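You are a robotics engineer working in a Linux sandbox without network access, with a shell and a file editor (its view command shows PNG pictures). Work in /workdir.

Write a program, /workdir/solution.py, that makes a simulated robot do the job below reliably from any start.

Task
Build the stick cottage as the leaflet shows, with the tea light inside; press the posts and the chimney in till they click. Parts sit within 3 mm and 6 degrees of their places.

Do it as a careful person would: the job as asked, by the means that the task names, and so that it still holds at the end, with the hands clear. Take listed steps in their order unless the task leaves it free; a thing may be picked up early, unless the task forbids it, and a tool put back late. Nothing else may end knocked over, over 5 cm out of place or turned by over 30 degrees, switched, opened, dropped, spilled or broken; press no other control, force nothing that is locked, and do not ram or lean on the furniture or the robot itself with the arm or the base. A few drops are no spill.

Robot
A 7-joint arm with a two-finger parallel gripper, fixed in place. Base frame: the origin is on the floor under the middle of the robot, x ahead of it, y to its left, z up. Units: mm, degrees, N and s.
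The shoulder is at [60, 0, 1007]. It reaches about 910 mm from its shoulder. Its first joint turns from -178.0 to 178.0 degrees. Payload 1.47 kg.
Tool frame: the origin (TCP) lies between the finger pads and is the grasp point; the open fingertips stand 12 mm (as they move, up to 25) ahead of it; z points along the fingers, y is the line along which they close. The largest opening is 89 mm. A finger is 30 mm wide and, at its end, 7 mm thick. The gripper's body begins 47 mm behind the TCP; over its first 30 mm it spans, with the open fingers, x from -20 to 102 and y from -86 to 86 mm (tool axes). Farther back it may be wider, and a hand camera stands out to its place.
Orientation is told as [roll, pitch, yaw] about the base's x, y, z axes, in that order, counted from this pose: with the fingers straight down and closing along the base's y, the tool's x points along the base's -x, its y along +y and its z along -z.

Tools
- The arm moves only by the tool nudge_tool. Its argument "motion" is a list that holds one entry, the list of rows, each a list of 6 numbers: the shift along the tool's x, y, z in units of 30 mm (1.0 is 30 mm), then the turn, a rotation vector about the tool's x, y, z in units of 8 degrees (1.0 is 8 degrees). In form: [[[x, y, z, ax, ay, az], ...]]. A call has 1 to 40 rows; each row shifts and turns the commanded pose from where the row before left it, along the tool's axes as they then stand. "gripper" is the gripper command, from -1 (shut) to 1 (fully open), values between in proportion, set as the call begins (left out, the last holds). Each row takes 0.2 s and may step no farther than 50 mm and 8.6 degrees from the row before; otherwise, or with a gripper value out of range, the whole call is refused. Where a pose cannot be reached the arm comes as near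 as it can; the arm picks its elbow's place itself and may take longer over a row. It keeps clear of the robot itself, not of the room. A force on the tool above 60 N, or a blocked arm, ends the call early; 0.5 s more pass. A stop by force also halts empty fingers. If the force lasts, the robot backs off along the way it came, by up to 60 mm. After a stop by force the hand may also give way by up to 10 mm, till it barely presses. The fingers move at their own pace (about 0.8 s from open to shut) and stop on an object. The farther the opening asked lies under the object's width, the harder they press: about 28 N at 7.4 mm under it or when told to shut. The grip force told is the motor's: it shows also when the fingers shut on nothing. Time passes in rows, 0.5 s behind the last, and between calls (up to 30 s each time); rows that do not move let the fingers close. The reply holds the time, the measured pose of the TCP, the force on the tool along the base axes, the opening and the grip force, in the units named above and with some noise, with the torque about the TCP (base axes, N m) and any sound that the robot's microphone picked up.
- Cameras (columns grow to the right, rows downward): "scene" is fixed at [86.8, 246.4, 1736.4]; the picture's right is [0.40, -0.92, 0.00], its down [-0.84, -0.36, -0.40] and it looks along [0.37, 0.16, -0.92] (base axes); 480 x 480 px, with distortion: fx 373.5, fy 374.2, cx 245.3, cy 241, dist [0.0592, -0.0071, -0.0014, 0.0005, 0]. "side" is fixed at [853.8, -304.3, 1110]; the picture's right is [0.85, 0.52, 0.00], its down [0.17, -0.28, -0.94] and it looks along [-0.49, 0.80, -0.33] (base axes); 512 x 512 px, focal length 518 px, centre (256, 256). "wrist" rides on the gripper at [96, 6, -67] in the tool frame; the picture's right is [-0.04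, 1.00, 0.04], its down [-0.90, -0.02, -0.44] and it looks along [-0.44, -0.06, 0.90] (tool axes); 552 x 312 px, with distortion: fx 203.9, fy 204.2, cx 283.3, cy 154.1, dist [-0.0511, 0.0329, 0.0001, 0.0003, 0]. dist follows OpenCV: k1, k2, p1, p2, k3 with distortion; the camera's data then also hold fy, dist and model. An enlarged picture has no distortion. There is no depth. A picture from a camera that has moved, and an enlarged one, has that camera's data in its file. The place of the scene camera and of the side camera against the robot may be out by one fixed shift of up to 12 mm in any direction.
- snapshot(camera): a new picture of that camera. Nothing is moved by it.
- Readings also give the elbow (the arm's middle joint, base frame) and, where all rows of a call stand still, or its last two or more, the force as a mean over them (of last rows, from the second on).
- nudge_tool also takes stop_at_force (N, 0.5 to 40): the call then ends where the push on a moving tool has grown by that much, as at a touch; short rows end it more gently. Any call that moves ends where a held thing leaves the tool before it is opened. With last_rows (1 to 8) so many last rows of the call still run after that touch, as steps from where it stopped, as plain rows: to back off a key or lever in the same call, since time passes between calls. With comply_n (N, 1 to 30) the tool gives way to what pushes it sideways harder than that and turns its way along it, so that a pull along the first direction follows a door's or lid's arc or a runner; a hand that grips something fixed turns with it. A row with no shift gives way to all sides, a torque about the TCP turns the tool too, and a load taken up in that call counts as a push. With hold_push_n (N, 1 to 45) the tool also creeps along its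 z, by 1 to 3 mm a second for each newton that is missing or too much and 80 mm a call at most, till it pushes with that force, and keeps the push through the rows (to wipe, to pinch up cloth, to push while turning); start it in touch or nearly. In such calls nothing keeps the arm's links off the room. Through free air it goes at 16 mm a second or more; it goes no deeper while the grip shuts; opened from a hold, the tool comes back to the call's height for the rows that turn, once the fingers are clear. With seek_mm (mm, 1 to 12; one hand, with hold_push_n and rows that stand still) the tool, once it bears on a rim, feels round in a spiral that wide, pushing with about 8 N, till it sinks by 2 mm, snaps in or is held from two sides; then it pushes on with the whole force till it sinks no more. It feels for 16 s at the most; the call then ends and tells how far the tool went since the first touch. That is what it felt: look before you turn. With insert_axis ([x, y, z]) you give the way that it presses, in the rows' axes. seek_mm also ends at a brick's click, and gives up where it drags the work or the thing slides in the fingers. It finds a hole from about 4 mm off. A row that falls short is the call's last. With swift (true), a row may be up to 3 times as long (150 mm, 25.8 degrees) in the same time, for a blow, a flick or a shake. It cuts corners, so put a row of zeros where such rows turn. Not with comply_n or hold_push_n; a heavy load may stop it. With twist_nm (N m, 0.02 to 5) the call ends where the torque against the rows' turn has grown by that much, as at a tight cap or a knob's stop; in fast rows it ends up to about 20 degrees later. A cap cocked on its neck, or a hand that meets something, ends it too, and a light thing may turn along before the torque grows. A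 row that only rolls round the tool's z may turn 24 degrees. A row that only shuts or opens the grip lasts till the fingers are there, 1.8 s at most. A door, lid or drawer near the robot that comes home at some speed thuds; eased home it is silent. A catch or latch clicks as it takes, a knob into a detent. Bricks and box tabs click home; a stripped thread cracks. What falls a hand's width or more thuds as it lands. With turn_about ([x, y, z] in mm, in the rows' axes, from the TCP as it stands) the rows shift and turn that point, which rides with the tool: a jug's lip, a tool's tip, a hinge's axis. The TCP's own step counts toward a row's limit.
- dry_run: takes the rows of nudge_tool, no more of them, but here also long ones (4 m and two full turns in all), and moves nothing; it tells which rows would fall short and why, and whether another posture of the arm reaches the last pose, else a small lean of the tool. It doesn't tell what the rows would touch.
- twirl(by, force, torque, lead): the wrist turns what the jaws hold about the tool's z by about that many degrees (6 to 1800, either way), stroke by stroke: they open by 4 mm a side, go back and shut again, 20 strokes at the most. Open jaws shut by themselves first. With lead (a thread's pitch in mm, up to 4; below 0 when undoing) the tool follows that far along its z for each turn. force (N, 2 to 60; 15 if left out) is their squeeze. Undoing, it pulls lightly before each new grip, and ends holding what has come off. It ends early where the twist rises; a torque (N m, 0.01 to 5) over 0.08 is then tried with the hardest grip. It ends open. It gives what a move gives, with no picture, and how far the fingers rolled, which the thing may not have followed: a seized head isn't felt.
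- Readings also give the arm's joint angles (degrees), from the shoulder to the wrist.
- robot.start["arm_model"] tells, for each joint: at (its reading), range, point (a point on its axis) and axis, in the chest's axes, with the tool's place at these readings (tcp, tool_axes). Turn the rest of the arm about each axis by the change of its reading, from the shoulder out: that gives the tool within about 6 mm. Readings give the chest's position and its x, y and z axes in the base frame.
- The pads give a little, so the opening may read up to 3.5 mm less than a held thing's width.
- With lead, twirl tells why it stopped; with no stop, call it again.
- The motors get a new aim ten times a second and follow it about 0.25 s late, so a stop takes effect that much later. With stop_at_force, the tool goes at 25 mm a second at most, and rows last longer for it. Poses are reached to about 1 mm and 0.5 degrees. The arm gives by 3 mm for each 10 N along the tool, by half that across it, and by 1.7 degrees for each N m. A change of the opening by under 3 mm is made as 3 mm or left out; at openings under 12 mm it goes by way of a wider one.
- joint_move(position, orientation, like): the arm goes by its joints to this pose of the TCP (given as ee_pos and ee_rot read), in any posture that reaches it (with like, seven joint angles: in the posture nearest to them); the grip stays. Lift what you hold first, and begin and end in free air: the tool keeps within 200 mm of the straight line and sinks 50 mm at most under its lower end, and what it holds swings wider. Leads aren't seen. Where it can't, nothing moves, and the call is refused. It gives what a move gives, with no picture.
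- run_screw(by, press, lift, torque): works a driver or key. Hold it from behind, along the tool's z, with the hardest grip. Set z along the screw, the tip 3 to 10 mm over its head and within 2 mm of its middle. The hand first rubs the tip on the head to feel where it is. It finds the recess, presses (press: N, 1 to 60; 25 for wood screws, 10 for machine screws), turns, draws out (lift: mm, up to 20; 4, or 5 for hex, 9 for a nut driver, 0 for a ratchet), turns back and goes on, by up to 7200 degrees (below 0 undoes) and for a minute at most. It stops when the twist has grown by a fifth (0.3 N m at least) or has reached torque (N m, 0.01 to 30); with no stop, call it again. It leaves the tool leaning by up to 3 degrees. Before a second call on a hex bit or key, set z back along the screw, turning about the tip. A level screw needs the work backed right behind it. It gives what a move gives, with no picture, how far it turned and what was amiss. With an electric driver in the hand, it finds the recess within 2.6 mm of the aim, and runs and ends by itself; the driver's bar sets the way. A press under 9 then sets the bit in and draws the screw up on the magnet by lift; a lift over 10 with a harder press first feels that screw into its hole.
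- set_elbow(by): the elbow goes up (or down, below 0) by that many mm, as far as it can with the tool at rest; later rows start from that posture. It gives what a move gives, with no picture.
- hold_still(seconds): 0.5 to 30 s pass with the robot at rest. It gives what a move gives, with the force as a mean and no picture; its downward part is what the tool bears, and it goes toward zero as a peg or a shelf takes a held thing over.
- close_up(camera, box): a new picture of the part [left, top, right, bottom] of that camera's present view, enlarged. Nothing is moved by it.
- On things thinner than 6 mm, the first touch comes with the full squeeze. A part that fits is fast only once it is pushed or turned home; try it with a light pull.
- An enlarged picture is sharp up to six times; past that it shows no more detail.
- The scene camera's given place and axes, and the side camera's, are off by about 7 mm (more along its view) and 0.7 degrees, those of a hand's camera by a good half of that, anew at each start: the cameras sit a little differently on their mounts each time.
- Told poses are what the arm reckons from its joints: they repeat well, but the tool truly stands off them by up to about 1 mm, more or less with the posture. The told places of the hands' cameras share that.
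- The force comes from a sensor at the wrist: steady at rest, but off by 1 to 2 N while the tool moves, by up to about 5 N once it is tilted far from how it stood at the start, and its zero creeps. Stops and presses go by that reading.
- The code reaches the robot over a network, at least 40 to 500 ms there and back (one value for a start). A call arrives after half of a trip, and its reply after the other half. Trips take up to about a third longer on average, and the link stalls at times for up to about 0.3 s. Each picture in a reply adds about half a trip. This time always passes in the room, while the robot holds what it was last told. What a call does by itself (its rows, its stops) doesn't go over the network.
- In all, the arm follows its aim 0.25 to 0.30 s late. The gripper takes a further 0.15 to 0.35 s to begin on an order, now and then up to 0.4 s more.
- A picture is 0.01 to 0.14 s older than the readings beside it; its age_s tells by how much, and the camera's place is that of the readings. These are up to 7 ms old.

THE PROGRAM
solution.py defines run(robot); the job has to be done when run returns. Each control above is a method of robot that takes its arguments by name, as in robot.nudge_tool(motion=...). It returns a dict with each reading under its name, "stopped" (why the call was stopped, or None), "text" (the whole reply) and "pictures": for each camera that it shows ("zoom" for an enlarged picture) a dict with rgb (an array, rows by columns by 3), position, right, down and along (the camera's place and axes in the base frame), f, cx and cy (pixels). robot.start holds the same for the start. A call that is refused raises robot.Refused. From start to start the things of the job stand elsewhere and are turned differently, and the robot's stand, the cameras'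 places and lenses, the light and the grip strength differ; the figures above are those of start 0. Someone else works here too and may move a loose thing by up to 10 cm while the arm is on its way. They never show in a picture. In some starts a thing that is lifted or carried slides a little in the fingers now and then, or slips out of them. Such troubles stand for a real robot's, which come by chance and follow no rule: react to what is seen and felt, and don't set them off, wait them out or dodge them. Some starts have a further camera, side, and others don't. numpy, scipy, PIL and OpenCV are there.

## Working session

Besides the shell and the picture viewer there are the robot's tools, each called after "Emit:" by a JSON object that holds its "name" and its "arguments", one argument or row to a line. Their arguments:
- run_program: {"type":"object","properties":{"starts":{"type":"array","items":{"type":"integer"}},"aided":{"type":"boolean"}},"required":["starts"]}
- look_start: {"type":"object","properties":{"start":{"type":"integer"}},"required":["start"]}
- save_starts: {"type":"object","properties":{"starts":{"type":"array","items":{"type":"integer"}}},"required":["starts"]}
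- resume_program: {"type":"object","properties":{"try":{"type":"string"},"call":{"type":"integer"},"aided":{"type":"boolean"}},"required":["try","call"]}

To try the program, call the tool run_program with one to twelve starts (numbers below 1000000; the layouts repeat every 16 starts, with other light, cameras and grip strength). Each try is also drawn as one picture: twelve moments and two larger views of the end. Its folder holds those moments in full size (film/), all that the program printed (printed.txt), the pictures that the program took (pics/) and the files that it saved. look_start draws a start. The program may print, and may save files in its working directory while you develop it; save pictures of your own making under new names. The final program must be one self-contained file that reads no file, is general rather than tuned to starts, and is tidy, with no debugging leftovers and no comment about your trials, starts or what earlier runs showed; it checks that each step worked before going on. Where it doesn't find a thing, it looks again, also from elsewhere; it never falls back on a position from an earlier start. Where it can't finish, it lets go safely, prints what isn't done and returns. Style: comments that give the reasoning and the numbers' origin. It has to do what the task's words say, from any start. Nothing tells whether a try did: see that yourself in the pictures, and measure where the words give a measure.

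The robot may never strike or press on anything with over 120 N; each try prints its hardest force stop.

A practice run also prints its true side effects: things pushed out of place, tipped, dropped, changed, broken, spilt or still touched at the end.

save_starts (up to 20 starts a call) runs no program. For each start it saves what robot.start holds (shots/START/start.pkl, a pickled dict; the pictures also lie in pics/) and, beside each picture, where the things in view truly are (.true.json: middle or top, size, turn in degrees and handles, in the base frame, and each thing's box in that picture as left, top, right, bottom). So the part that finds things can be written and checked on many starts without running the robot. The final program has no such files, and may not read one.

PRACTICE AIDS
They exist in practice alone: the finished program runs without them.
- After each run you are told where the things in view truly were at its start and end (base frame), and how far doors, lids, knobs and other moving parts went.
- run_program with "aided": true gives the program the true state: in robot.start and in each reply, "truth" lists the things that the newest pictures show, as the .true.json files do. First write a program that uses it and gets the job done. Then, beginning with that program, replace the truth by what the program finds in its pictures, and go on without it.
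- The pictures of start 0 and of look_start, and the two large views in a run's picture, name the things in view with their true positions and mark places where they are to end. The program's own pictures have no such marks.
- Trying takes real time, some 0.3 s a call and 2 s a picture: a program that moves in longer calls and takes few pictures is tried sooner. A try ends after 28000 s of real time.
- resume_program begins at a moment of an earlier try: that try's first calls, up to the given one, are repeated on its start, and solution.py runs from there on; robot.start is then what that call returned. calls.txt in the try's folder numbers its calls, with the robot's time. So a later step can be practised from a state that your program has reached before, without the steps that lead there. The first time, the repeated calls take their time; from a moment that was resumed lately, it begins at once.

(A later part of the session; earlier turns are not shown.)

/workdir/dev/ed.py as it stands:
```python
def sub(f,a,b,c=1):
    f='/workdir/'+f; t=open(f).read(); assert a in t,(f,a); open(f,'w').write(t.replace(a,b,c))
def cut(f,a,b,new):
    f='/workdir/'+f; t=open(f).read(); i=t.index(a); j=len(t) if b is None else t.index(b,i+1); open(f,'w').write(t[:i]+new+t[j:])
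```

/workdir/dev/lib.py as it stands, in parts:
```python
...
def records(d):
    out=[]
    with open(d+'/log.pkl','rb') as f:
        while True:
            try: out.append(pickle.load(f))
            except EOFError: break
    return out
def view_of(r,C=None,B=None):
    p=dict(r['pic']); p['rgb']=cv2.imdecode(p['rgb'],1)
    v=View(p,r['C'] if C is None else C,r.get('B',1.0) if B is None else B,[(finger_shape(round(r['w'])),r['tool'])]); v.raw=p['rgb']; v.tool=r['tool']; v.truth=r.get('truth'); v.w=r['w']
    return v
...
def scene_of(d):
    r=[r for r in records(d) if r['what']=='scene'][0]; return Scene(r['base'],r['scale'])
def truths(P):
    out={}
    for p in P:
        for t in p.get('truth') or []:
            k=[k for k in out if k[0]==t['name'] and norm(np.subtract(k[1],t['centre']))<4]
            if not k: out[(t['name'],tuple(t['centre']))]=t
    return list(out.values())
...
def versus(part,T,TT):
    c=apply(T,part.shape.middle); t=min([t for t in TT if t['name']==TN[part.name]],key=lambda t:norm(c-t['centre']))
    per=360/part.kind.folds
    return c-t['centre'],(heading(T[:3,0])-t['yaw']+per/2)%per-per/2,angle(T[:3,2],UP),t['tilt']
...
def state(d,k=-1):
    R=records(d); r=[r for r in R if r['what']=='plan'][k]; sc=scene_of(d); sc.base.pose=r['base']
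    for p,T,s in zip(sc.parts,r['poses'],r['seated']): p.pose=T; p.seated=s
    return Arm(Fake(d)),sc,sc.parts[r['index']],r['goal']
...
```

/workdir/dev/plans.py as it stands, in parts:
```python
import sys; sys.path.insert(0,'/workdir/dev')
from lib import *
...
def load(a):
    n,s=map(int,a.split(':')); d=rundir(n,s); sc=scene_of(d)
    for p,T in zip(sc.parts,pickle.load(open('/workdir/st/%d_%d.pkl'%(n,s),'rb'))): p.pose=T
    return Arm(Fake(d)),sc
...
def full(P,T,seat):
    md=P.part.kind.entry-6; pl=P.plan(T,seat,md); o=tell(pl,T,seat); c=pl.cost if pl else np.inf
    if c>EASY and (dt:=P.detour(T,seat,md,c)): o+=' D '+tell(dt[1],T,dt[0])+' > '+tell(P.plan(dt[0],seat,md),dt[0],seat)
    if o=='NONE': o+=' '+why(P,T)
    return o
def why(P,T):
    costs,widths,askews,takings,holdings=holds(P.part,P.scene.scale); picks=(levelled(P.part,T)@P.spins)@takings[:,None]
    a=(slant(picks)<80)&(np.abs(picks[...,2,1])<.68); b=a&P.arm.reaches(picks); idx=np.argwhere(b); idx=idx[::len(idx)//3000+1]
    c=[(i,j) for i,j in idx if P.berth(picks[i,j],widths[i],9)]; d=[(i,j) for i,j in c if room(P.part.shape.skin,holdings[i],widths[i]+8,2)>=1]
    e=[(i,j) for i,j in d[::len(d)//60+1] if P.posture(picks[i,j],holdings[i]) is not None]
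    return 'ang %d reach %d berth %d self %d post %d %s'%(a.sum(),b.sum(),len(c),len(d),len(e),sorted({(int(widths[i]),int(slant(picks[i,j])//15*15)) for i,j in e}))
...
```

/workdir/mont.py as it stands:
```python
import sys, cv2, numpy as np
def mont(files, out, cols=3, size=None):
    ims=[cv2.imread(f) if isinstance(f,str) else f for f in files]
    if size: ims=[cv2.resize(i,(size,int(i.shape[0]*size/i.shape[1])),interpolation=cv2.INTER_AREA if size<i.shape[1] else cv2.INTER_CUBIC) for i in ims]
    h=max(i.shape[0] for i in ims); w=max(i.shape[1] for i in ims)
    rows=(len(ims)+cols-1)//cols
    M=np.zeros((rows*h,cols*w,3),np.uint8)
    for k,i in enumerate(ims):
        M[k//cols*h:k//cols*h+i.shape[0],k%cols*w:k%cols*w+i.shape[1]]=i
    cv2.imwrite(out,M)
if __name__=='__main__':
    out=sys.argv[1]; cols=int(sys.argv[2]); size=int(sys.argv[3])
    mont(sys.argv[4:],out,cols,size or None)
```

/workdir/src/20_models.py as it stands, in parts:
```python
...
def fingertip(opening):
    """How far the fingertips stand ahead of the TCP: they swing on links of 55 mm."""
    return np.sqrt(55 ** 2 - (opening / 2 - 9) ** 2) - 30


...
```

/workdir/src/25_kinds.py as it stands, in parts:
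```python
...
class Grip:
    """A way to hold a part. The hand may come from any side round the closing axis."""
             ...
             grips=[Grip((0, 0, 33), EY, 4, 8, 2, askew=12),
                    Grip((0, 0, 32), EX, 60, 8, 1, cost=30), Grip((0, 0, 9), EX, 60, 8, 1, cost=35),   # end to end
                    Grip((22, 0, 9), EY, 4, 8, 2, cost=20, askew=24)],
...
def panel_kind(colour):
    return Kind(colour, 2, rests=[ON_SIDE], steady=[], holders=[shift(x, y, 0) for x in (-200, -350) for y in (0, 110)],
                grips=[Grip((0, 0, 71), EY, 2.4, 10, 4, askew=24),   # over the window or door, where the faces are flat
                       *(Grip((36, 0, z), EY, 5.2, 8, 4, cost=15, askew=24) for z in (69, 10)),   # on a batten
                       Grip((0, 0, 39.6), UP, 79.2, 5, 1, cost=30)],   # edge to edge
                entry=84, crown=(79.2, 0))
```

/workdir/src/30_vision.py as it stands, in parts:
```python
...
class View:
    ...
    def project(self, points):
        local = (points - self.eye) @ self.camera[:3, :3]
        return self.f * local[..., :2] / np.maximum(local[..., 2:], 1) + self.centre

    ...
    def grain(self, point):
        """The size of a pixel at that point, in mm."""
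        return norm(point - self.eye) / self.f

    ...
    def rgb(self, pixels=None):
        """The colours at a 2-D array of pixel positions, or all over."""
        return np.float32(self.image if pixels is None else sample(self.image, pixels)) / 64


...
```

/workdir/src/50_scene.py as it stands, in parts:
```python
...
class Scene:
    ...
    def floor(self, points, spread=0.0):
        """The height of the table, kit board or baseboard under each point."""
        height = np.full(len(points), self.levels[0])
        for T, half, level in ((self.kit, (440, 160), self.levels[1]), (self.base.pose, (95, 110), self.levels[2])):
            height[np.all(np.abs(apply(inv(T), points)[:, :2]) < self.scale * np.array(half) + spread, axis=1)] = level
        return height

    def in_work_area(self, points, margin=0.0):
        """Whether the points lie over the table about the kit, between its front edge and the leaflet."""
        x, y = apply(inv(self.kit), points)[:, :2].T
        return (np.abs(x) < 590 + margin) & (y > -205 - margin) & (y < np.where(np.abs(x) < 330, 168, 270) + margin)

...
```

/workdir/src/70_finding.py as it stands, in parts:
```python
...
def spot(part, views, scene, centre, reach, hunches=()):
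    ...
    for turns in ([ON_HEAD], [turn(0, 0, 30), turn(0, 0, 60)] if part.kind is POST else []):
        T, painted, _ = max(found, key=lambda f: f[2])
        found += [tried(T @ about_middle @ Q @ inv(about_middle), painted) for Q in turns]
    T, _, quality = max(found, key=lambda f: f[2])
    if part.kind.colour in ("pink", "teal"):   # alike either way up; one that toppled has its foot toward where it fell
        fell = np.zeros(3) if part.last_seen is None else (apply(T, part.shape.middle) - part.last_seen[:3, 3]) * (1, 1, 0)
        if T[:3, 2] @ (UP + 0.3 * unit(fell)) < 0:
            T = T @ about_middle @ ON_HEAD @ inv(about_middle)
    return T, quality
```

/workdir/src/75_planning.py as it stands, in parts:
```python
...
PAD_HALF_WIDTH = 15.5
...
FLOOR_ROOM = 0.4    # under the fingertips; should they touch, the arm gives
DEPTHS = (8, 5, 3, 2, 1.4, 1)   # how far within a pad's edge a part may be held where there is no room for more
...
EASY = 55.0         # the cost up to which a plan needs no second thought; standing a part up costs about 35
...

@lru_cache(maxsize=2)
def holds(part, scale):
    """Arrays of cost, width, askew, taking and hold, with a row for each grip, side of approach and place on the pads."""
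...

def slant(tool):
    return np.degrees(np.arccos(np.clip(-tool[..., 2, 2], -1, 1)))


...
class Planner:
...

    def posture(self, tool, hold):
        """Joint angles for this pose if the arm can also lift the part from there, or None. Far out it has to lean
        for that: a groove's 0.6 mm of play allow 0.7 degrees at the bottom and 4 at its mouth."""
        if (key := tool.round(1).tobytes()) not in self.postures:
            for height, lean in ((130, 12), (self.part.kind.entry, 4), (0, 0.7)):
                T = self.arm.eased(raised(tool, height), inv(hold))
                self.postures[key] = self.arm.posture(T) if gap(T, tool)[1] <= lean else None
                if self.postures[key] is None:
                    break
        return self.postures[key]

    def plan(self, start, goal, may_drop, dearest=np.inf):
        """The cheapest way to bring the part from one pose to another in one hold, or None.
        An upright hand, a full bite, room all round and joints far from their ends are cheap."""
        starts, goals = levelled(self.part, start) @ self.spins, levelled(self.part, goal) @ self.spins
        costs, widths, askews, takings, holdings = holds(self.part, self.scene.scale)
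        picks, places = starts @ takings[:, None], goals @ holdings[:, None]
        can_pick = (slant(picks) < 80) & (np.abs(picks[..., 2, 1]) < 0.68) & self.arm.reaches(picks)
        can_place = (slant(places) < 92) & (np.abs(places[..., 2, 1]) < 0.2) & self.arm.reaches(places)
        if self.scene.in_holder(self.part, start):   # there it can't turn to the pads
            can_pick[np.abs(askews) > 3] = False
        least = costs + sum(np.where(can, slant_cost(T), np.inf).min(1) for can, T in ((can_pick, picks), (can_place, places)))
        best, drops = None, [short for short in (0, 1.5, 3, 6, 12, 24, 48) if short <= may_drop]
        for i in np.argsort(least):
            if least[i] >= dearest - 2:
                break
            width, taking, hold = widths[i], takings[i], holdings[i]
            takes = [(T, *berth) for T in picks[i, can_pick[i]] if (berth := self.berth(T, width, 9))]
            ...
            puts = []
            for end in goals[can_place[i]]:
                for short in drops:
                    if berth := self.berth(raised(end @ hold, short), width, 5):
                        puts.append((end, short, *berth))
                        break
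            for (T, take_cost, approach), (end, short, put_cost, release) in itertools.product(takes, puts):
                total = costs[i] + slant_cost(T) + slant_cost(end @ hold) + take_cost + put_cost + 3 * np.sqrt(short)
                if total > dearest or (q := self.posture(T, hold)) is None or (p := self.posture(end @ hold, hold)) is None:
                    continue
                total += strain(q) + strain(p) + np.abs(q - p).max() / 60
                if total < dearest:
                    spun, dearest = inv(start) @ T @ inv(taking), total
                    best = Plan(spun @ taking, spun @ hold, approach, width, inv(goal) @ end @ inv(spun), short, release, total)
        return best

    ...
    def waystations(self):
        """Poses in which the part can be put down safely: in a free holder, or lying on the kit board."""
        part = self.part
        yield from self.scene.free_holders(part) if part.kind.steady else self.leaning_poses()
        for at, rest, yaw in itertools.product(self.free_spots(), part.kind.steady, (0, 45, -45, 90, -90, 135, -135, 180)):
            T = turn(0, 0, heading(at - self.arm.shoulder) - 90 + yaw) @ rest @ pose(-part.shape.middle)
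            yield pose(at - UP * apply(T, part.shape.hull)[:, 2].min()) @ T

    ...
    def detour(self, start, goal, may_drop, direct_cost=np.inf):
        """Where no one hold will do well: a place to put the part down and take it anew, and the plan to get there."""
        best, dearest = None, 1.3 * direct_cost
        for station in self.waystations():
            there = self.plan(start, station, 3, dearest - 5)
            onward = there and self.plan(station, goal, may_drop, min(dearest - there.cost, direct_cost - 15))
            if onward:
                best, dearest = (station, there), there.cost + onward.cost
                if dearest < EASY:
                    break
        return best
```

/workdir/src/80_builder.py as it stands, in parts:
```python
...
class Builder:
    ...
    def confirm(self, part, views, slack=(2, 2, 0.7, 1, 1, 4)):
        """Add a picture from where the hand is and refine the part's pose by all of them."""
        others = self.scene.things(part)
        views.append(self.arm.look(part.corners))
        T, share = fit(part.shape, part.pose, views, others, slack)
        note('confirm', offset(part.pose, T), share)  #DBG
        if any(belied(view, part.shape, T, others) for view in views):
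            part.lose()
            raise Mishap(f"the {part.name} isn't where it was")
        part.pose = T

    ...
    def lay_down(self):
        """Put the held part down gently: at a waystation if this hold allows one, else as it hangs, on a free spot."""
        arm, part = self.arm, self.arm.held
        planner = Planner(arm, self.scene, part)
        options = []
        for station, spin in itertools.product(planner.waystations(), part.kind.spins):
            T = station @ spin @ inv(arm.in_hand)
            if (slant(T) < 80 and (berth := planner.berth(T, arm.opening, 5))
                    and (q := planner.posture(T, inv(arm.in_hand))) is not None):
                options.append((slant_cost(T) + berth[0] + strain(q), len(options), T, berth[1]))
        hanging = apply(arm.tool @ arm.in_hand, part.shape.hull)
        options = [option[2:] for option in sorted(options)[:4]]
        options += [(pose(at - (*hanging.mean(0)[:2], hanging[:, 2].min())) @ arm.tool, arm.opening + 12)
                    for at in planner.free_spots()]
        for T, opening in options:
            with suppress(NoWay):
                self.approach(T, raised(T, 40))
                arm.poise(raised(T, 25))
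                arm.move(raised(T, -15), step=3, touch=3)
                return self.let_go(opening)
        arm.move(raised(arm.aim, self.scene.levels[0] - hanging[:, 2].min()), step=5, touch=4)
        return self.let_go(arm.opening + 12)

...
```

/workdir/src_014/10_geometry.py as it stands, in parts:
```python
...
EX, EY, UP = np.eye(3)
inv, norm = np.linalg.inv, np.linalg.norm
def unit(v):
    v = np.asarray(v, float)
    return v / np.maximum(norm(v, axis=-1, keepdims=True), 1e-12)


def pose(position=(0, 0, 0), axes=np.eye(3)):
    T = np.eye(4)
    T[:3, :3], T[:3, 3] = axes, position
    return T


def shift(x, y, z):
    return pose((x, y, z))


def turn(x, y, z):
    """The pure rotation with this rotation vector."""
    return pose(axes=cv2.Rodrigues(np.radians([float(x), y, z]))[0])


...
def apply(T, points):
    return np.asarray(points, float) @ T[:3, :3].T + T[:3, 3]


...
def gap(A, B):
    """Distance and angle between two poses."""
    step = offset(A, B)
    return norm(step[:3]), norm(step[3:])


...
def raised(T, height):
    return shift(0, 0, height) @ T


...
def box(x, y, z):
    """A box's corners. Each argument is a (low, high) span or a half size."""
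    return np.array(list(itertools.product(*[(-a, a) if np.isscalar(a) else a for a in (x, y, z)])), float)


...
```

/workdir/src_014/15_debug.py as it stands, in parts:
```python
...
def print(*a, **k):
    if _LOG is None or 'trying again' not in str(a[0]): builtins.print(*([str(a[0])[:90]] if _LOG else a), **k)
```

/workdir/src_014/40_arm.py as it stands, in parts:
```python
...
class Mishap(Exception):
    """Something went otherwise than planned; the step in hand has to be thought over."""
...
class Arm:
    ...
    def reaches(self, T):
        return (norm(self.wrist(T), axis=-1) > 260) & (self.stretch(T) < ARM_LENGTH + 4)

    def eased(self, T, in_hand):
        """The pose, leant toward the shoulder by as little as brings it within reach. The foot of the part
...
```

View /workdir/v/show.png

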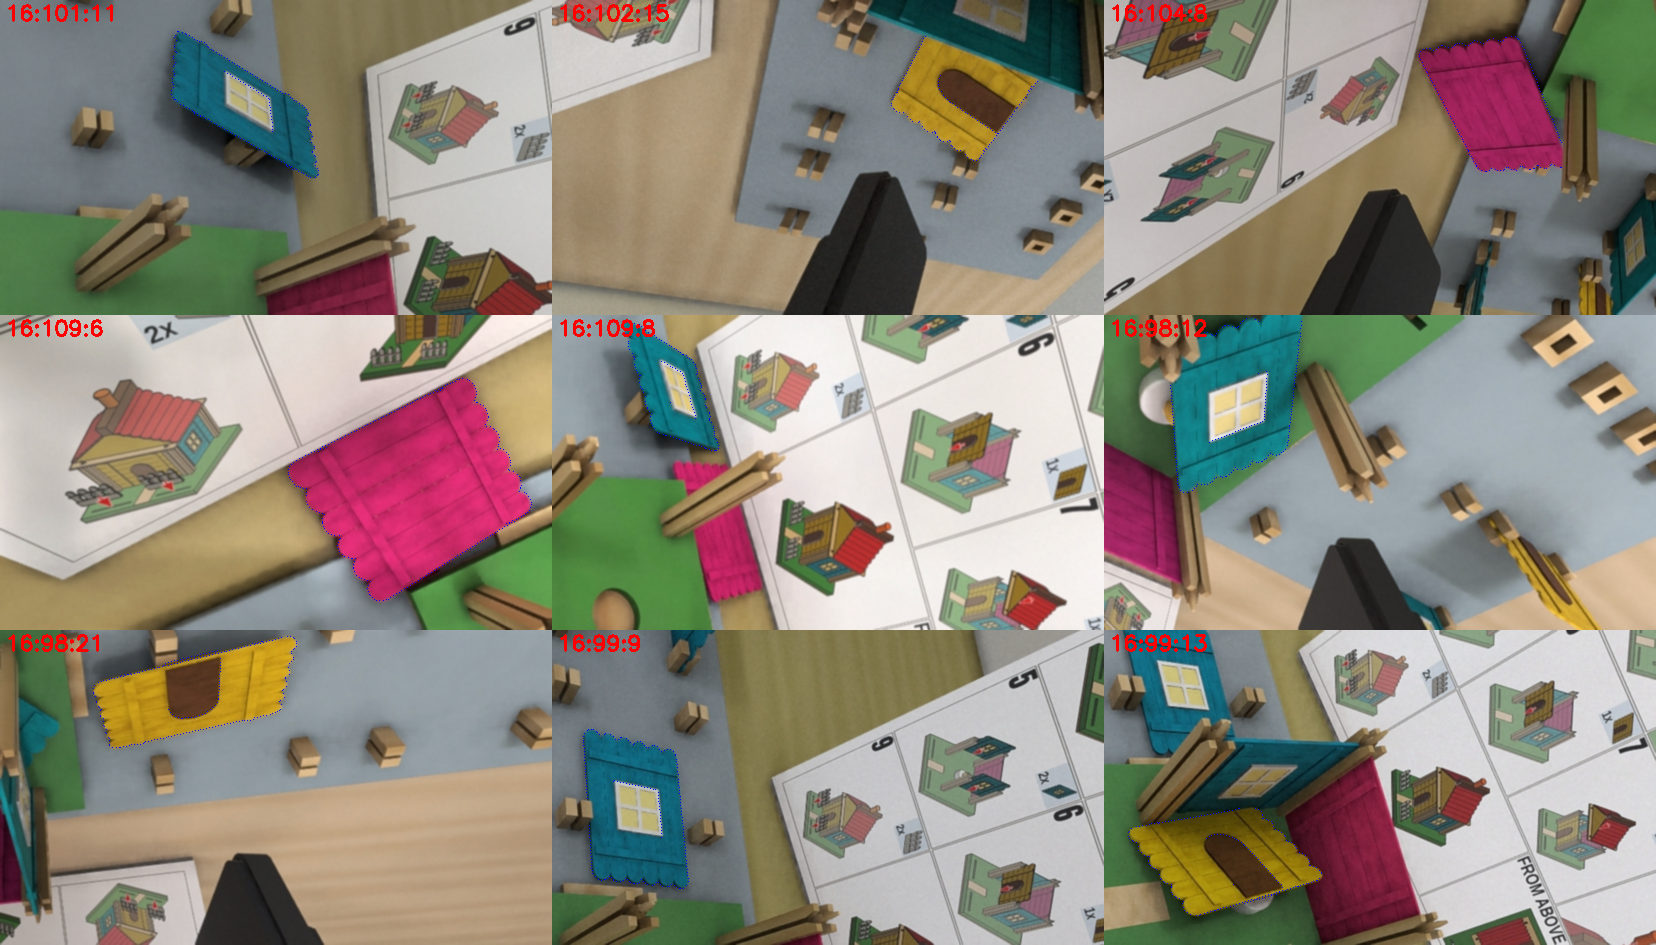

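```bash
cd /workdir && export OMP_NUM_THREADS=1 OPENBLAS_NUM_THREADS=1 && python3 - <<'E'
import sys; sys.path.insert(0,'/workdir/dev')
from ed import *
f='src/75_planning.py'
cut(f,'@lru_cache(maxsize=2)\ndef holds','def slant(tool)','''def pad_places(grip, width):
    """Where on the pads the anchor may lie: arrays of the cost, and of the tool's shift from the anchor."""
    costs, shifts = [], []
    for bite, inset, side in itertools.product({grip.bite, *DEPTHS}, (PAD_HALF_WIDTH, 11, *DEPTHS), (1, -1)):
        if grip.least <= bite <= grip.bite and inset >= max(grip.least, min(bite, 3)) and side * inset > -PAD_HALF_WIDTH:
            costs.append(grip.cost + 40 * (1 / (bite + 1) - 1 / (grip.bite + 1) + 1 / (inset + 1) - 1 / (PAD_HALF_WIDTH + 1)))
            shifts.append(shift(side * (PAD_HALF_WIDTH - inset), 0, bite - fingertip(width)))
    return np.array(costs), np.array(shifts)


@lru_cache(maxsize=1)
def holds(part, scale):
    """Arrays of cost, width, askew, taking and hold, with a row for each grip, side of approach and place on the pads."""
    rows = []
    for grip in part.kind.grips:
        anchor, edgewise = np.array(grip.anchor) * scale, grip.width > 50
        for askew in range(-grip.askew, grip.askew + 1, 6 if edgewise else 3):
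            width = grip.width * scale * np.cos(np.radians(askew * edgewise))
            costs, shifts = pad_places(grip, width)
            if askew and not edgewise:   # a part that has yet to turn needs the full bite
                costs, shifts = (a[shifts[:, 2, 3] == shifts[:, 2, 3].max()] for a in (costs, shifts))
            for swing in range(-165, 181, 15):
                ahead = turn(*grip.axis * swing)[:3, :3] @ (EY if grip.axis[2] else -UP)
                square = pose(anchor, np.c_[np.cross(grip.axis, ahead), grip.axis, ahead])
                taking, hold = square @ turn(askew, 0, 0), square
                if edgewise:   # it stays askew, so the hand goes deeper until both edges are on the pads
                    deeper = EY * np.sign(ahead[1]) * width / 2 * abs(np.tan(np.radians(askew)))
                    taking = hold = pose(anchor) @ turn(*np.cross(grip.axis, EY) * askew) @ pose(deeper - anchor) @ square
                # The camera looks at the pads from 49 degrees off the fingers; end on, it can't tell how a part has tipped.
                blind = part.kind.wobble and abs((square @ turn(0, -49, 0))[2, 2]) > 0.92
                rows.append((costs + 1.5 * abs(askew) + 25 * blind, 0 * costs + width, 0 * costs + askew,
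                             taking @ shifts, hold @ shifts))
    return [np.concatenate(column) for column in zip(*rows)]


''')
cut(f,'    def posture(self, tool, hold)','    def plan(self','''    def posture(self, tool, hold, guided):
        """Joint angles for this pose if the arm can also lift the part from there, or None. Far out it has to lean
        for that: a groove's 0.6 mm of play allow 0.7 degrees at the bottom and 4 at its mouth, so far up."""
        q = None
        for height, lean in ((130, 12), (guided, 4), (0, 0.7)):
            T = self.arm.eased(raised(tool, height), inv(hold))
            if gap(T, tool)[1] > lean:
                return None
            if (key := ((T[:3] * (10, 10, 10, 0.1)).round() + 0.0).tobytes()) not in self.postures:
                self.postures[key] = self.arm.posture(T)
            if (q := self.postures[key]) is None:
                return None
        return q

    def possible(self, tools, widths, most_slant, most_roll):
        """A quick sieve for an array of tool poses (holds by spins): within reach, and the fingertips over the floor."""
        can = (slant(tools) < most_slant) & (np.abs(tools[..., 2, 1]) < np.sin(np.radians(most_roll))) & self.arm.reaches(tools)
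        for x, side in itertools.product((-PAD_HALF_WIDTH, PAD_HALF_WIDTH), (-1, 1)):
            width = widths[np.nonzero(can)[0]]
            corner = np.c_[0 * width + x, side * (width / 2 + 6.5), fingertip(width), 0 * width + 1]
            tips = np.einsum("nij,nj->ni", tools[can][:, :3], corner)
            can[can] = tips[:, 2] - self.scene.floor(tips, spread=2.0) >= FLOOR_ROOM
        return can

''')
cut(f,'        can_pick = (slant','        if self.scene.in_holder','''        can_pick, can_place = self.possible(picks, widths, 80, 43), self.possible(places, widths, 92, 26)
''')
sub(f,'''                if total > dearest or (q := self.posture(T, hold)) is None or (p := self.posture(end @ hold, hold)) is None:
''','''                if (total > dearest or (q := self.posture(T, hold, 20)) is None
                        or (p := self.posture(end @ hold, hold, may_drop + 6)) is None):
''')
sub('src/80_builder.py','planner.posture(T, inv(arm.in_hand))','planner.posture(T, inv(arm.in_hand), 20)')
cut(f,'        best, dearest = None, 1.3',None,'''        best, dearest, stations = None, 1.3 * direct_cost, []
        for station in self.waystations():
            if onward := self.plan(station, goal, may_drop, min(direct_cost - 15, 2 * EASY)):
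                stations.append((onward.cost, station))
        for onward_cost, station in sorted(stations, key=lambda option: option[0]):
            if there := self.plan(start, station, 3, dearest - onward_cost):
                best, dearest = (station, there), there.cost + onward_cost
        return best


''')
sub('src/25_kinds.py','Grip((0, 0, 39.6), UP, 79.2, 5, 1, cost=30)],','*(Grip((x, 0, 39.6), UP, 79.2, 5, 1, cost=30 + x, askew=24) for x in (0, 20, 40))],')
sub('src/25_kinds.py','60, 8, 1, cost=30), Grip((0, 0, 9), EX, 60, 8, 1, cost=35)','60, 8, 1, cost=30, askew=18), Grip((0, 0, 9), EX, 60, 8, 1, cost=35, askew=18)')
sub('dev/plans.py','P.posture(picks[i,j],holdings[i])','P.posture(picks[i,j],holdings[i],20)')
sub('dev/plans.py','b=a&P.arm.reaches(picks)','b=P.possible(picks,widths,80,43)')
E
cat > dev/recase.py <<'E'
import sys; sys.path.insert(0,'/workdir/dev')
from plans import *
import resource
C=pickle.load(open('/workdir/st/cases.pkl','rb'))
for key in list(C)[int(sys.argv[1])::2] if len(sys.argv[1])==1 else sys.argv[1:]:
    arm,sc,part,goal=state(*C[key]); t0=time.time(); print(key,part.name,full(Planner(arm,sc,part),part.pose,goal),'%.0fs %dMB'%(time.time()-t0,resource.getrusage(0).ru_maxrss/1024),flush=True)
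E
timeout 500 python3 dev/recase.py 0 > /tmp/d1 2>&1 & timeout 500 python3 dev/recase.py 1; wait; cat /tmp/d1
```

```text
16:102:15 door panel NONE ang 30096 reach 0 berth 0 self 0 post 0 [] 14s 167MB
16:109:6 plain wall NONE ang 33858 reach 0 berth 0 self 0 post 0 [] 16s 211MB
16:98:12 window panel NONE ang 30096 reach 27 berth 0 self 0 post 0 [] 21s 217MB
16:99:9 window panel NONE D c150 0/77 END > c70 49/45 k6 36s 217MB
16:101:11 window panel NONE ang 30096 reach 172 berth 1 self 1 post 1 [(74, 45)] 26s 183MB
16:104:8 plain wall NONE D c76 36/32 END > c31 46/45 16s 199MB
16:109:8 window panel NONE D c101 25/32 END > c34 46/45 40s 212MB
16:98:21 door panel NONE ang 33858 reach 0 berth 0 self 0 post 0 [] 16s 218MB
16:99:13 door panel NONE D c148 41/90 k21 > c37 46/45 19s 218MB
```

```bash
cd /workdir && export OMP_NUM_THREADS=1 OPENBLAS_NUM_THREADS=1 && cat > /tmp/a.py <<'E'
import sys; sys.path.insert(0,'/workdir/dev')
from plans import *
C=pickle.load(open('/workdir/st/cases.pkl','rb'))
for key in C:
    arm,sc,part,goal=state(*C[key]); c=part.corners; e=apply(part.pose,np.array([[0,0,0],[0,0,79.2]])*sc.scale)
    print(key,(c[:,2]-sc.floor(c)).min().round(2),e[:,2]-sc.floor(e))
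for d in sorted(glob.glob('/workdir/runs/016*')):
    sc=scene_of(d); o=[]
    for r in records(d):
        if r['what']=='plan':
            p=sc.parts[r['index']]; p.pose=r['poses'][r['index']]; c=p.corners; o.append('%s%s%.1f'%(p.name[:2],'_' if abs(p.pose[2,2])<.6 else ' ',(c[:,2]-sc.floor(c)).min()))
    print(' '.join(o))
E
python3 /tmp/a.py
```

```text
16:101:11 -1.74 [ 0.42 25.87]
16:102:15 -1.0 [26.34  1.14]
16:104:8 -1.05 [2.6  9.74]
16:109:6 -1.17 [9.42 1.15]
16:109:8 -1.14 [10.54 10.8 ]
16:98:12 -0.94 [ 1.   29.32]
16:98:21 -1.45 [22.82  0.77]
16:99:9 -0.93 [2.14 1.56]
16:99:13 -1.22 [35.9   0.53]
po 1.5 po 1.2 po 1.1 po -0.4 te -1.2 te_-6.9 te_-0.1 te -1.5 pl -1.1 pl_-1.5 wi -1.3 wi_-1.7 wi -1.7 do -1.0 do -0.6 ro -0.8 ro -0.7 ch_-0.4 ch_-0.4 ch_-0.3 fe 0.1 fe -0.3 fe -0.1
po 0.1 po 1.8 po -0.3 po -0.1 te -7.6 te -0.4 te -0.9 pl -0.6 pl_5.6 pl_-0.5 pl_-0.7 wi -0.7 wi_-0.8 wi -0.9 do -0.4 do_-1.0 ro -0.5 ro -0.5 ch_0.1 ch_-0.1 fe -0.6 fe -12.1 fe -0.1
po 1.5 po_-0.1 po 1.5 po 1.8 po 1.4 te -1.4 te -1.5 pl -1.2 pl_-1.0 wi -1.1 wi_-1.1 wi -0.8 do -0.5 do_0.6 do_-0.7 ro -0.9
po -0.0 po -0.0 po 2.0 po 2.0 te -1.5 pl -1.7 pl_-1.2 wi -1.4 wi_-1.1 wi -1.5 do -0.5 do -0.5 ro -1.0 ro -0.6 ro -0.6 ch_-0.3 ch_0.3 fe -0.2 fe -0.6 fe 0.1 fe 0.2
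po 1.9 po 0.2 po 2.0 po 1.9 te -1.0 te -1.4 pl -1.1 pl_-1.7 pl_-1.2 pl_-0.8 pl_-1.7 wi -0.8 wi_-0.9 wi -1.1 wi 11.6 wi 11.8 wi 12.2 wi 11.9 wi 12.0 wi 11.8 do -0.8 do_-1.4 ro -0.6
po -0.2 po 1.5 po 1.6 po 1.4 te -1.3 te -1.3 pl -0.8 pl -1.0 wi -1.0 wi_-0.9 wi -1.1 do -0.5 do 33.0 do_-1.2 ro -0.4 ro -0.2 ch_-0.3 ch_-0.3 fe -0.5 fe -0.3
```

```bash
cd /workdir && export OMP_NUM_THREADS=1 OPENBLAS_NUM_THREADS=1 && python3 - <<'E'
import sys; sys.path.insert(0,'/workdir/dev')
from ed import *
sub('src/50_scene.py','''    def in_work_area''','''    def grounded(self, part, T):
        """The pose of a lying part, lifted out of the floor: heights are seen to a millimetre only, and
        the fingertips have little more than that to take a thin one by."""
        corners = apply(T, part.shape.hull)
        sunk = np.max(self.floor(corners, spread=-3.0) - corners[:, 2])
        return raised(T, np.clip(sunk, 0, 2)) if abs(T[2, 2]) < 0.7 else T

    def in_work_area''')
sub('src/70_finding.py','    return T, quality\n','    return scene.grounded(part, T), quality\n')
sub('src/80_builder.py','''            raise Mishap(f"the {part.name} isn't where it was")
        part.pose = T''','''            raise Mishap(f"the {part.name} isn't where it was")
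        part.pose = self.scene.grounded(part, T)''')
sub('dev/recase.py','; t0=time','; part.pose=sc.grounded(part,part.pose); t0=time')
E
timeout 550 python3 dev/recase.py 0 > /tmp/d1 2>&1 & timeout 550 python3 dev/recase.py 1; wait; cat /tmp/d1
```

```text
16:102:15 door panel NONE D c131 30/48 END > c37 46/45 14s 167MB
16:109:6 plain wall NONE ang 33858 reach 7 berth 0 self 0 post 0 [] 15s 217MB
16:98:12 window panel NONE ang 30096 reach 143 berth 0 self 0 post 0 [] 20s 217MB
16:99:9 window panel NONE D c98 30/47 END > c57 58/30 k15 36s 217MB
16:101:11 window panel NONE D c153 15/63 END > c38 61/30 26s 183MB
16:104:8 plain wall NONE D c75 36/32 END > c31 46/45 15s 200MB
16:109:8 window panel NONE D c101 25/32 END > c34 46/45 42s 212MB
16:98:21 door panel NONE D c140 5/77 END > c40 46/45 16s 219MB
16:99:13 door panel NONE D c144 41/90 k21 > c37 46/45 19s 219MB
```

```bash
cd /workdir && export OMP_NUM_THREADS=1 OPENBLAS_NUM_THREADS=1 && sed -i 's/self.possible(picks, widths, 80, 43)/self.possible(picks, widths, 80, 62)/' src/75_planning.py && sed -i 's/80,43)/80,62)/' dev/plans.py && cat > /tmp/a.py <<'E'
import sys; sys.path.insert(0,'/workdir/dev')
from lib import *
ims=[]
for d in sorted(glob.glob('/workdir/runs/016*')):
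    sc=scene_of(d); R=records(d); P=[r for r in R if r['what']=='pic']
    print(d[-4:],[(t['name'][:2],t['tilt']) for t in P[-1]['truth'] if 'panel' in t['name']])
    for r in R:
        if r['what']=='plan' and r['index'] in (1,2,3) and abs(r['poses'][r['index']][2,1])>.8:
            p=sc.parts[r['index']]; p.pose=r['poses'][r['index']]; best=None
            z,x=np.meshgrid(np.arange(84,-5,-.2),np.arange(-5,60,.2),indexing='ij')
            for q in P[r['at']-16:r['at']+1]:
              v=view_of(q)
              for sx in (1,-1):
                sight=unit(apply(inv(p.pose),v.eye)-(36*sx,0,40))
                if not v.holds(v.project(apply(p.pose,box((10*sx,45*sx),1,(-2,78))))).all(): continue
                m=abs(sight[1])*(1-abs(sight[2]))/v.grain(p.middle)
                if best is None or m>best[0]: best=(m,v,np.sign(sight[1]),sx,sight[2])
            if not best: continue
            m,v,sg,sx,sz=best
            im=v.rgb(v.project(apply(p.pose,np.dstack([x*sx,0*x+1.9*sg,z])*sc.scale))); im=np.uint8(np.clip(im*1.3,0,255))[...,::-1].copy()
            for zz in (0,20.9,58.3,79.2): im[int((84-zz)*5),:40]=(0,0,255)
            tt=versus(p,p.pose,truths(P[r['at']-16:r['at']]))
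            cv2.putText(im,'%.0f/%d %.2f'%(tt[2],tt[3],sz),(100,220),0,.6,(0,0,0),2)
            ims.append((m,len(ims),im))
mont([i[2] for i in sorted(ims)[::-1][:5]],'/workdir/v/show.png',5)
E
python3 /tmp/a.py
```

```text
t101 [('pl', 0), ('wi', 0), ('wi', 109), ('do', 0)]
t102 [('pl', 0), ('wi', 0), ('wi', 0), ('do', 109)]
t104 [('pl', 102), ('wi', 0), ('wi', 180), ('do', 0)]
t109 [('pl', 79), ('wi', 0), ('wi', 90), ('do', 0)]
rt98 [('pl', 0), ('wi', 1), ('wi', 72), ('do', 107)]
rt99 [('pl', 0), ('wi', 0), ('wi', 90), ('do', 118)]
```

View /workdir/v/show.png

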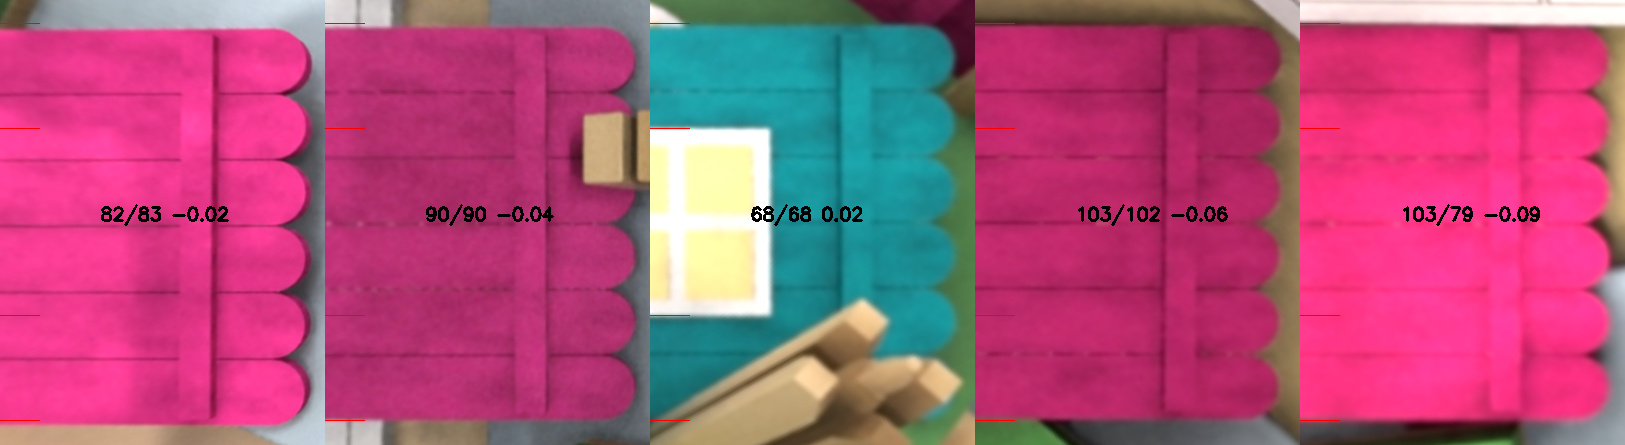

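```bash
cd /workdir && ls && wc -l src/*.py && ls dev runs | head -150
```

```text
build.py
dev
mont.py
pics
plan.py
runs
shots
solution.py
src
src_011
src_014
st
start0
tr.py
v
   155 src/10_geometry.py
    34 src/15_debug.py
   132 src/20_models.py
    67 src/25_kinds.py
   258 src/30_vision.py
   245 src/40_arm.py
   246 src/50_scene.py
   124 src/60_setup.py
   145 src/70_finding.py
   220 src/75_planning.py
   288 src/80_builder.py
    48 src/90_run.py
  1962 total
dev:
base0.py
cal.py
cal0.pkl
cases.py
design.py
det.py
dims.py
dims2.py
drop.py
e1.py
e2.py
e3.py
e4.py
e5.py
ed.py
hostt.py
inhand.py
lg.py
lib.py
mc.py
near.py
ovh.py
plans.py
recase.py
rect.py
show.py
slide.py
slips.py
sm.py

runs:
009_start16
009_start17
009_start18
009_start21
009_start23
009_start26
009_start27
009_start41
010_start1
010_start10
010_start12
010_start3
011_start0
011_start11
011_start13
011_start14
011_start15
011_start2
011_start4
011_start5
011_start6
011_start7
011_start8
011_start9
012_start2
013_start2
014_start0
014_start1
014_start11
014_start13
014_start14
014_start15
014_start2
014_start3
014_start4
014_start6
014_start7
014_start9
015_start100
015_start101
015_start102
015_start104
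015_start105
015_start107
015_start108
015_start109
015_start98
015_start99
016_start101
016_start102
016_start104
016_start109
016_start98
016_start99
```

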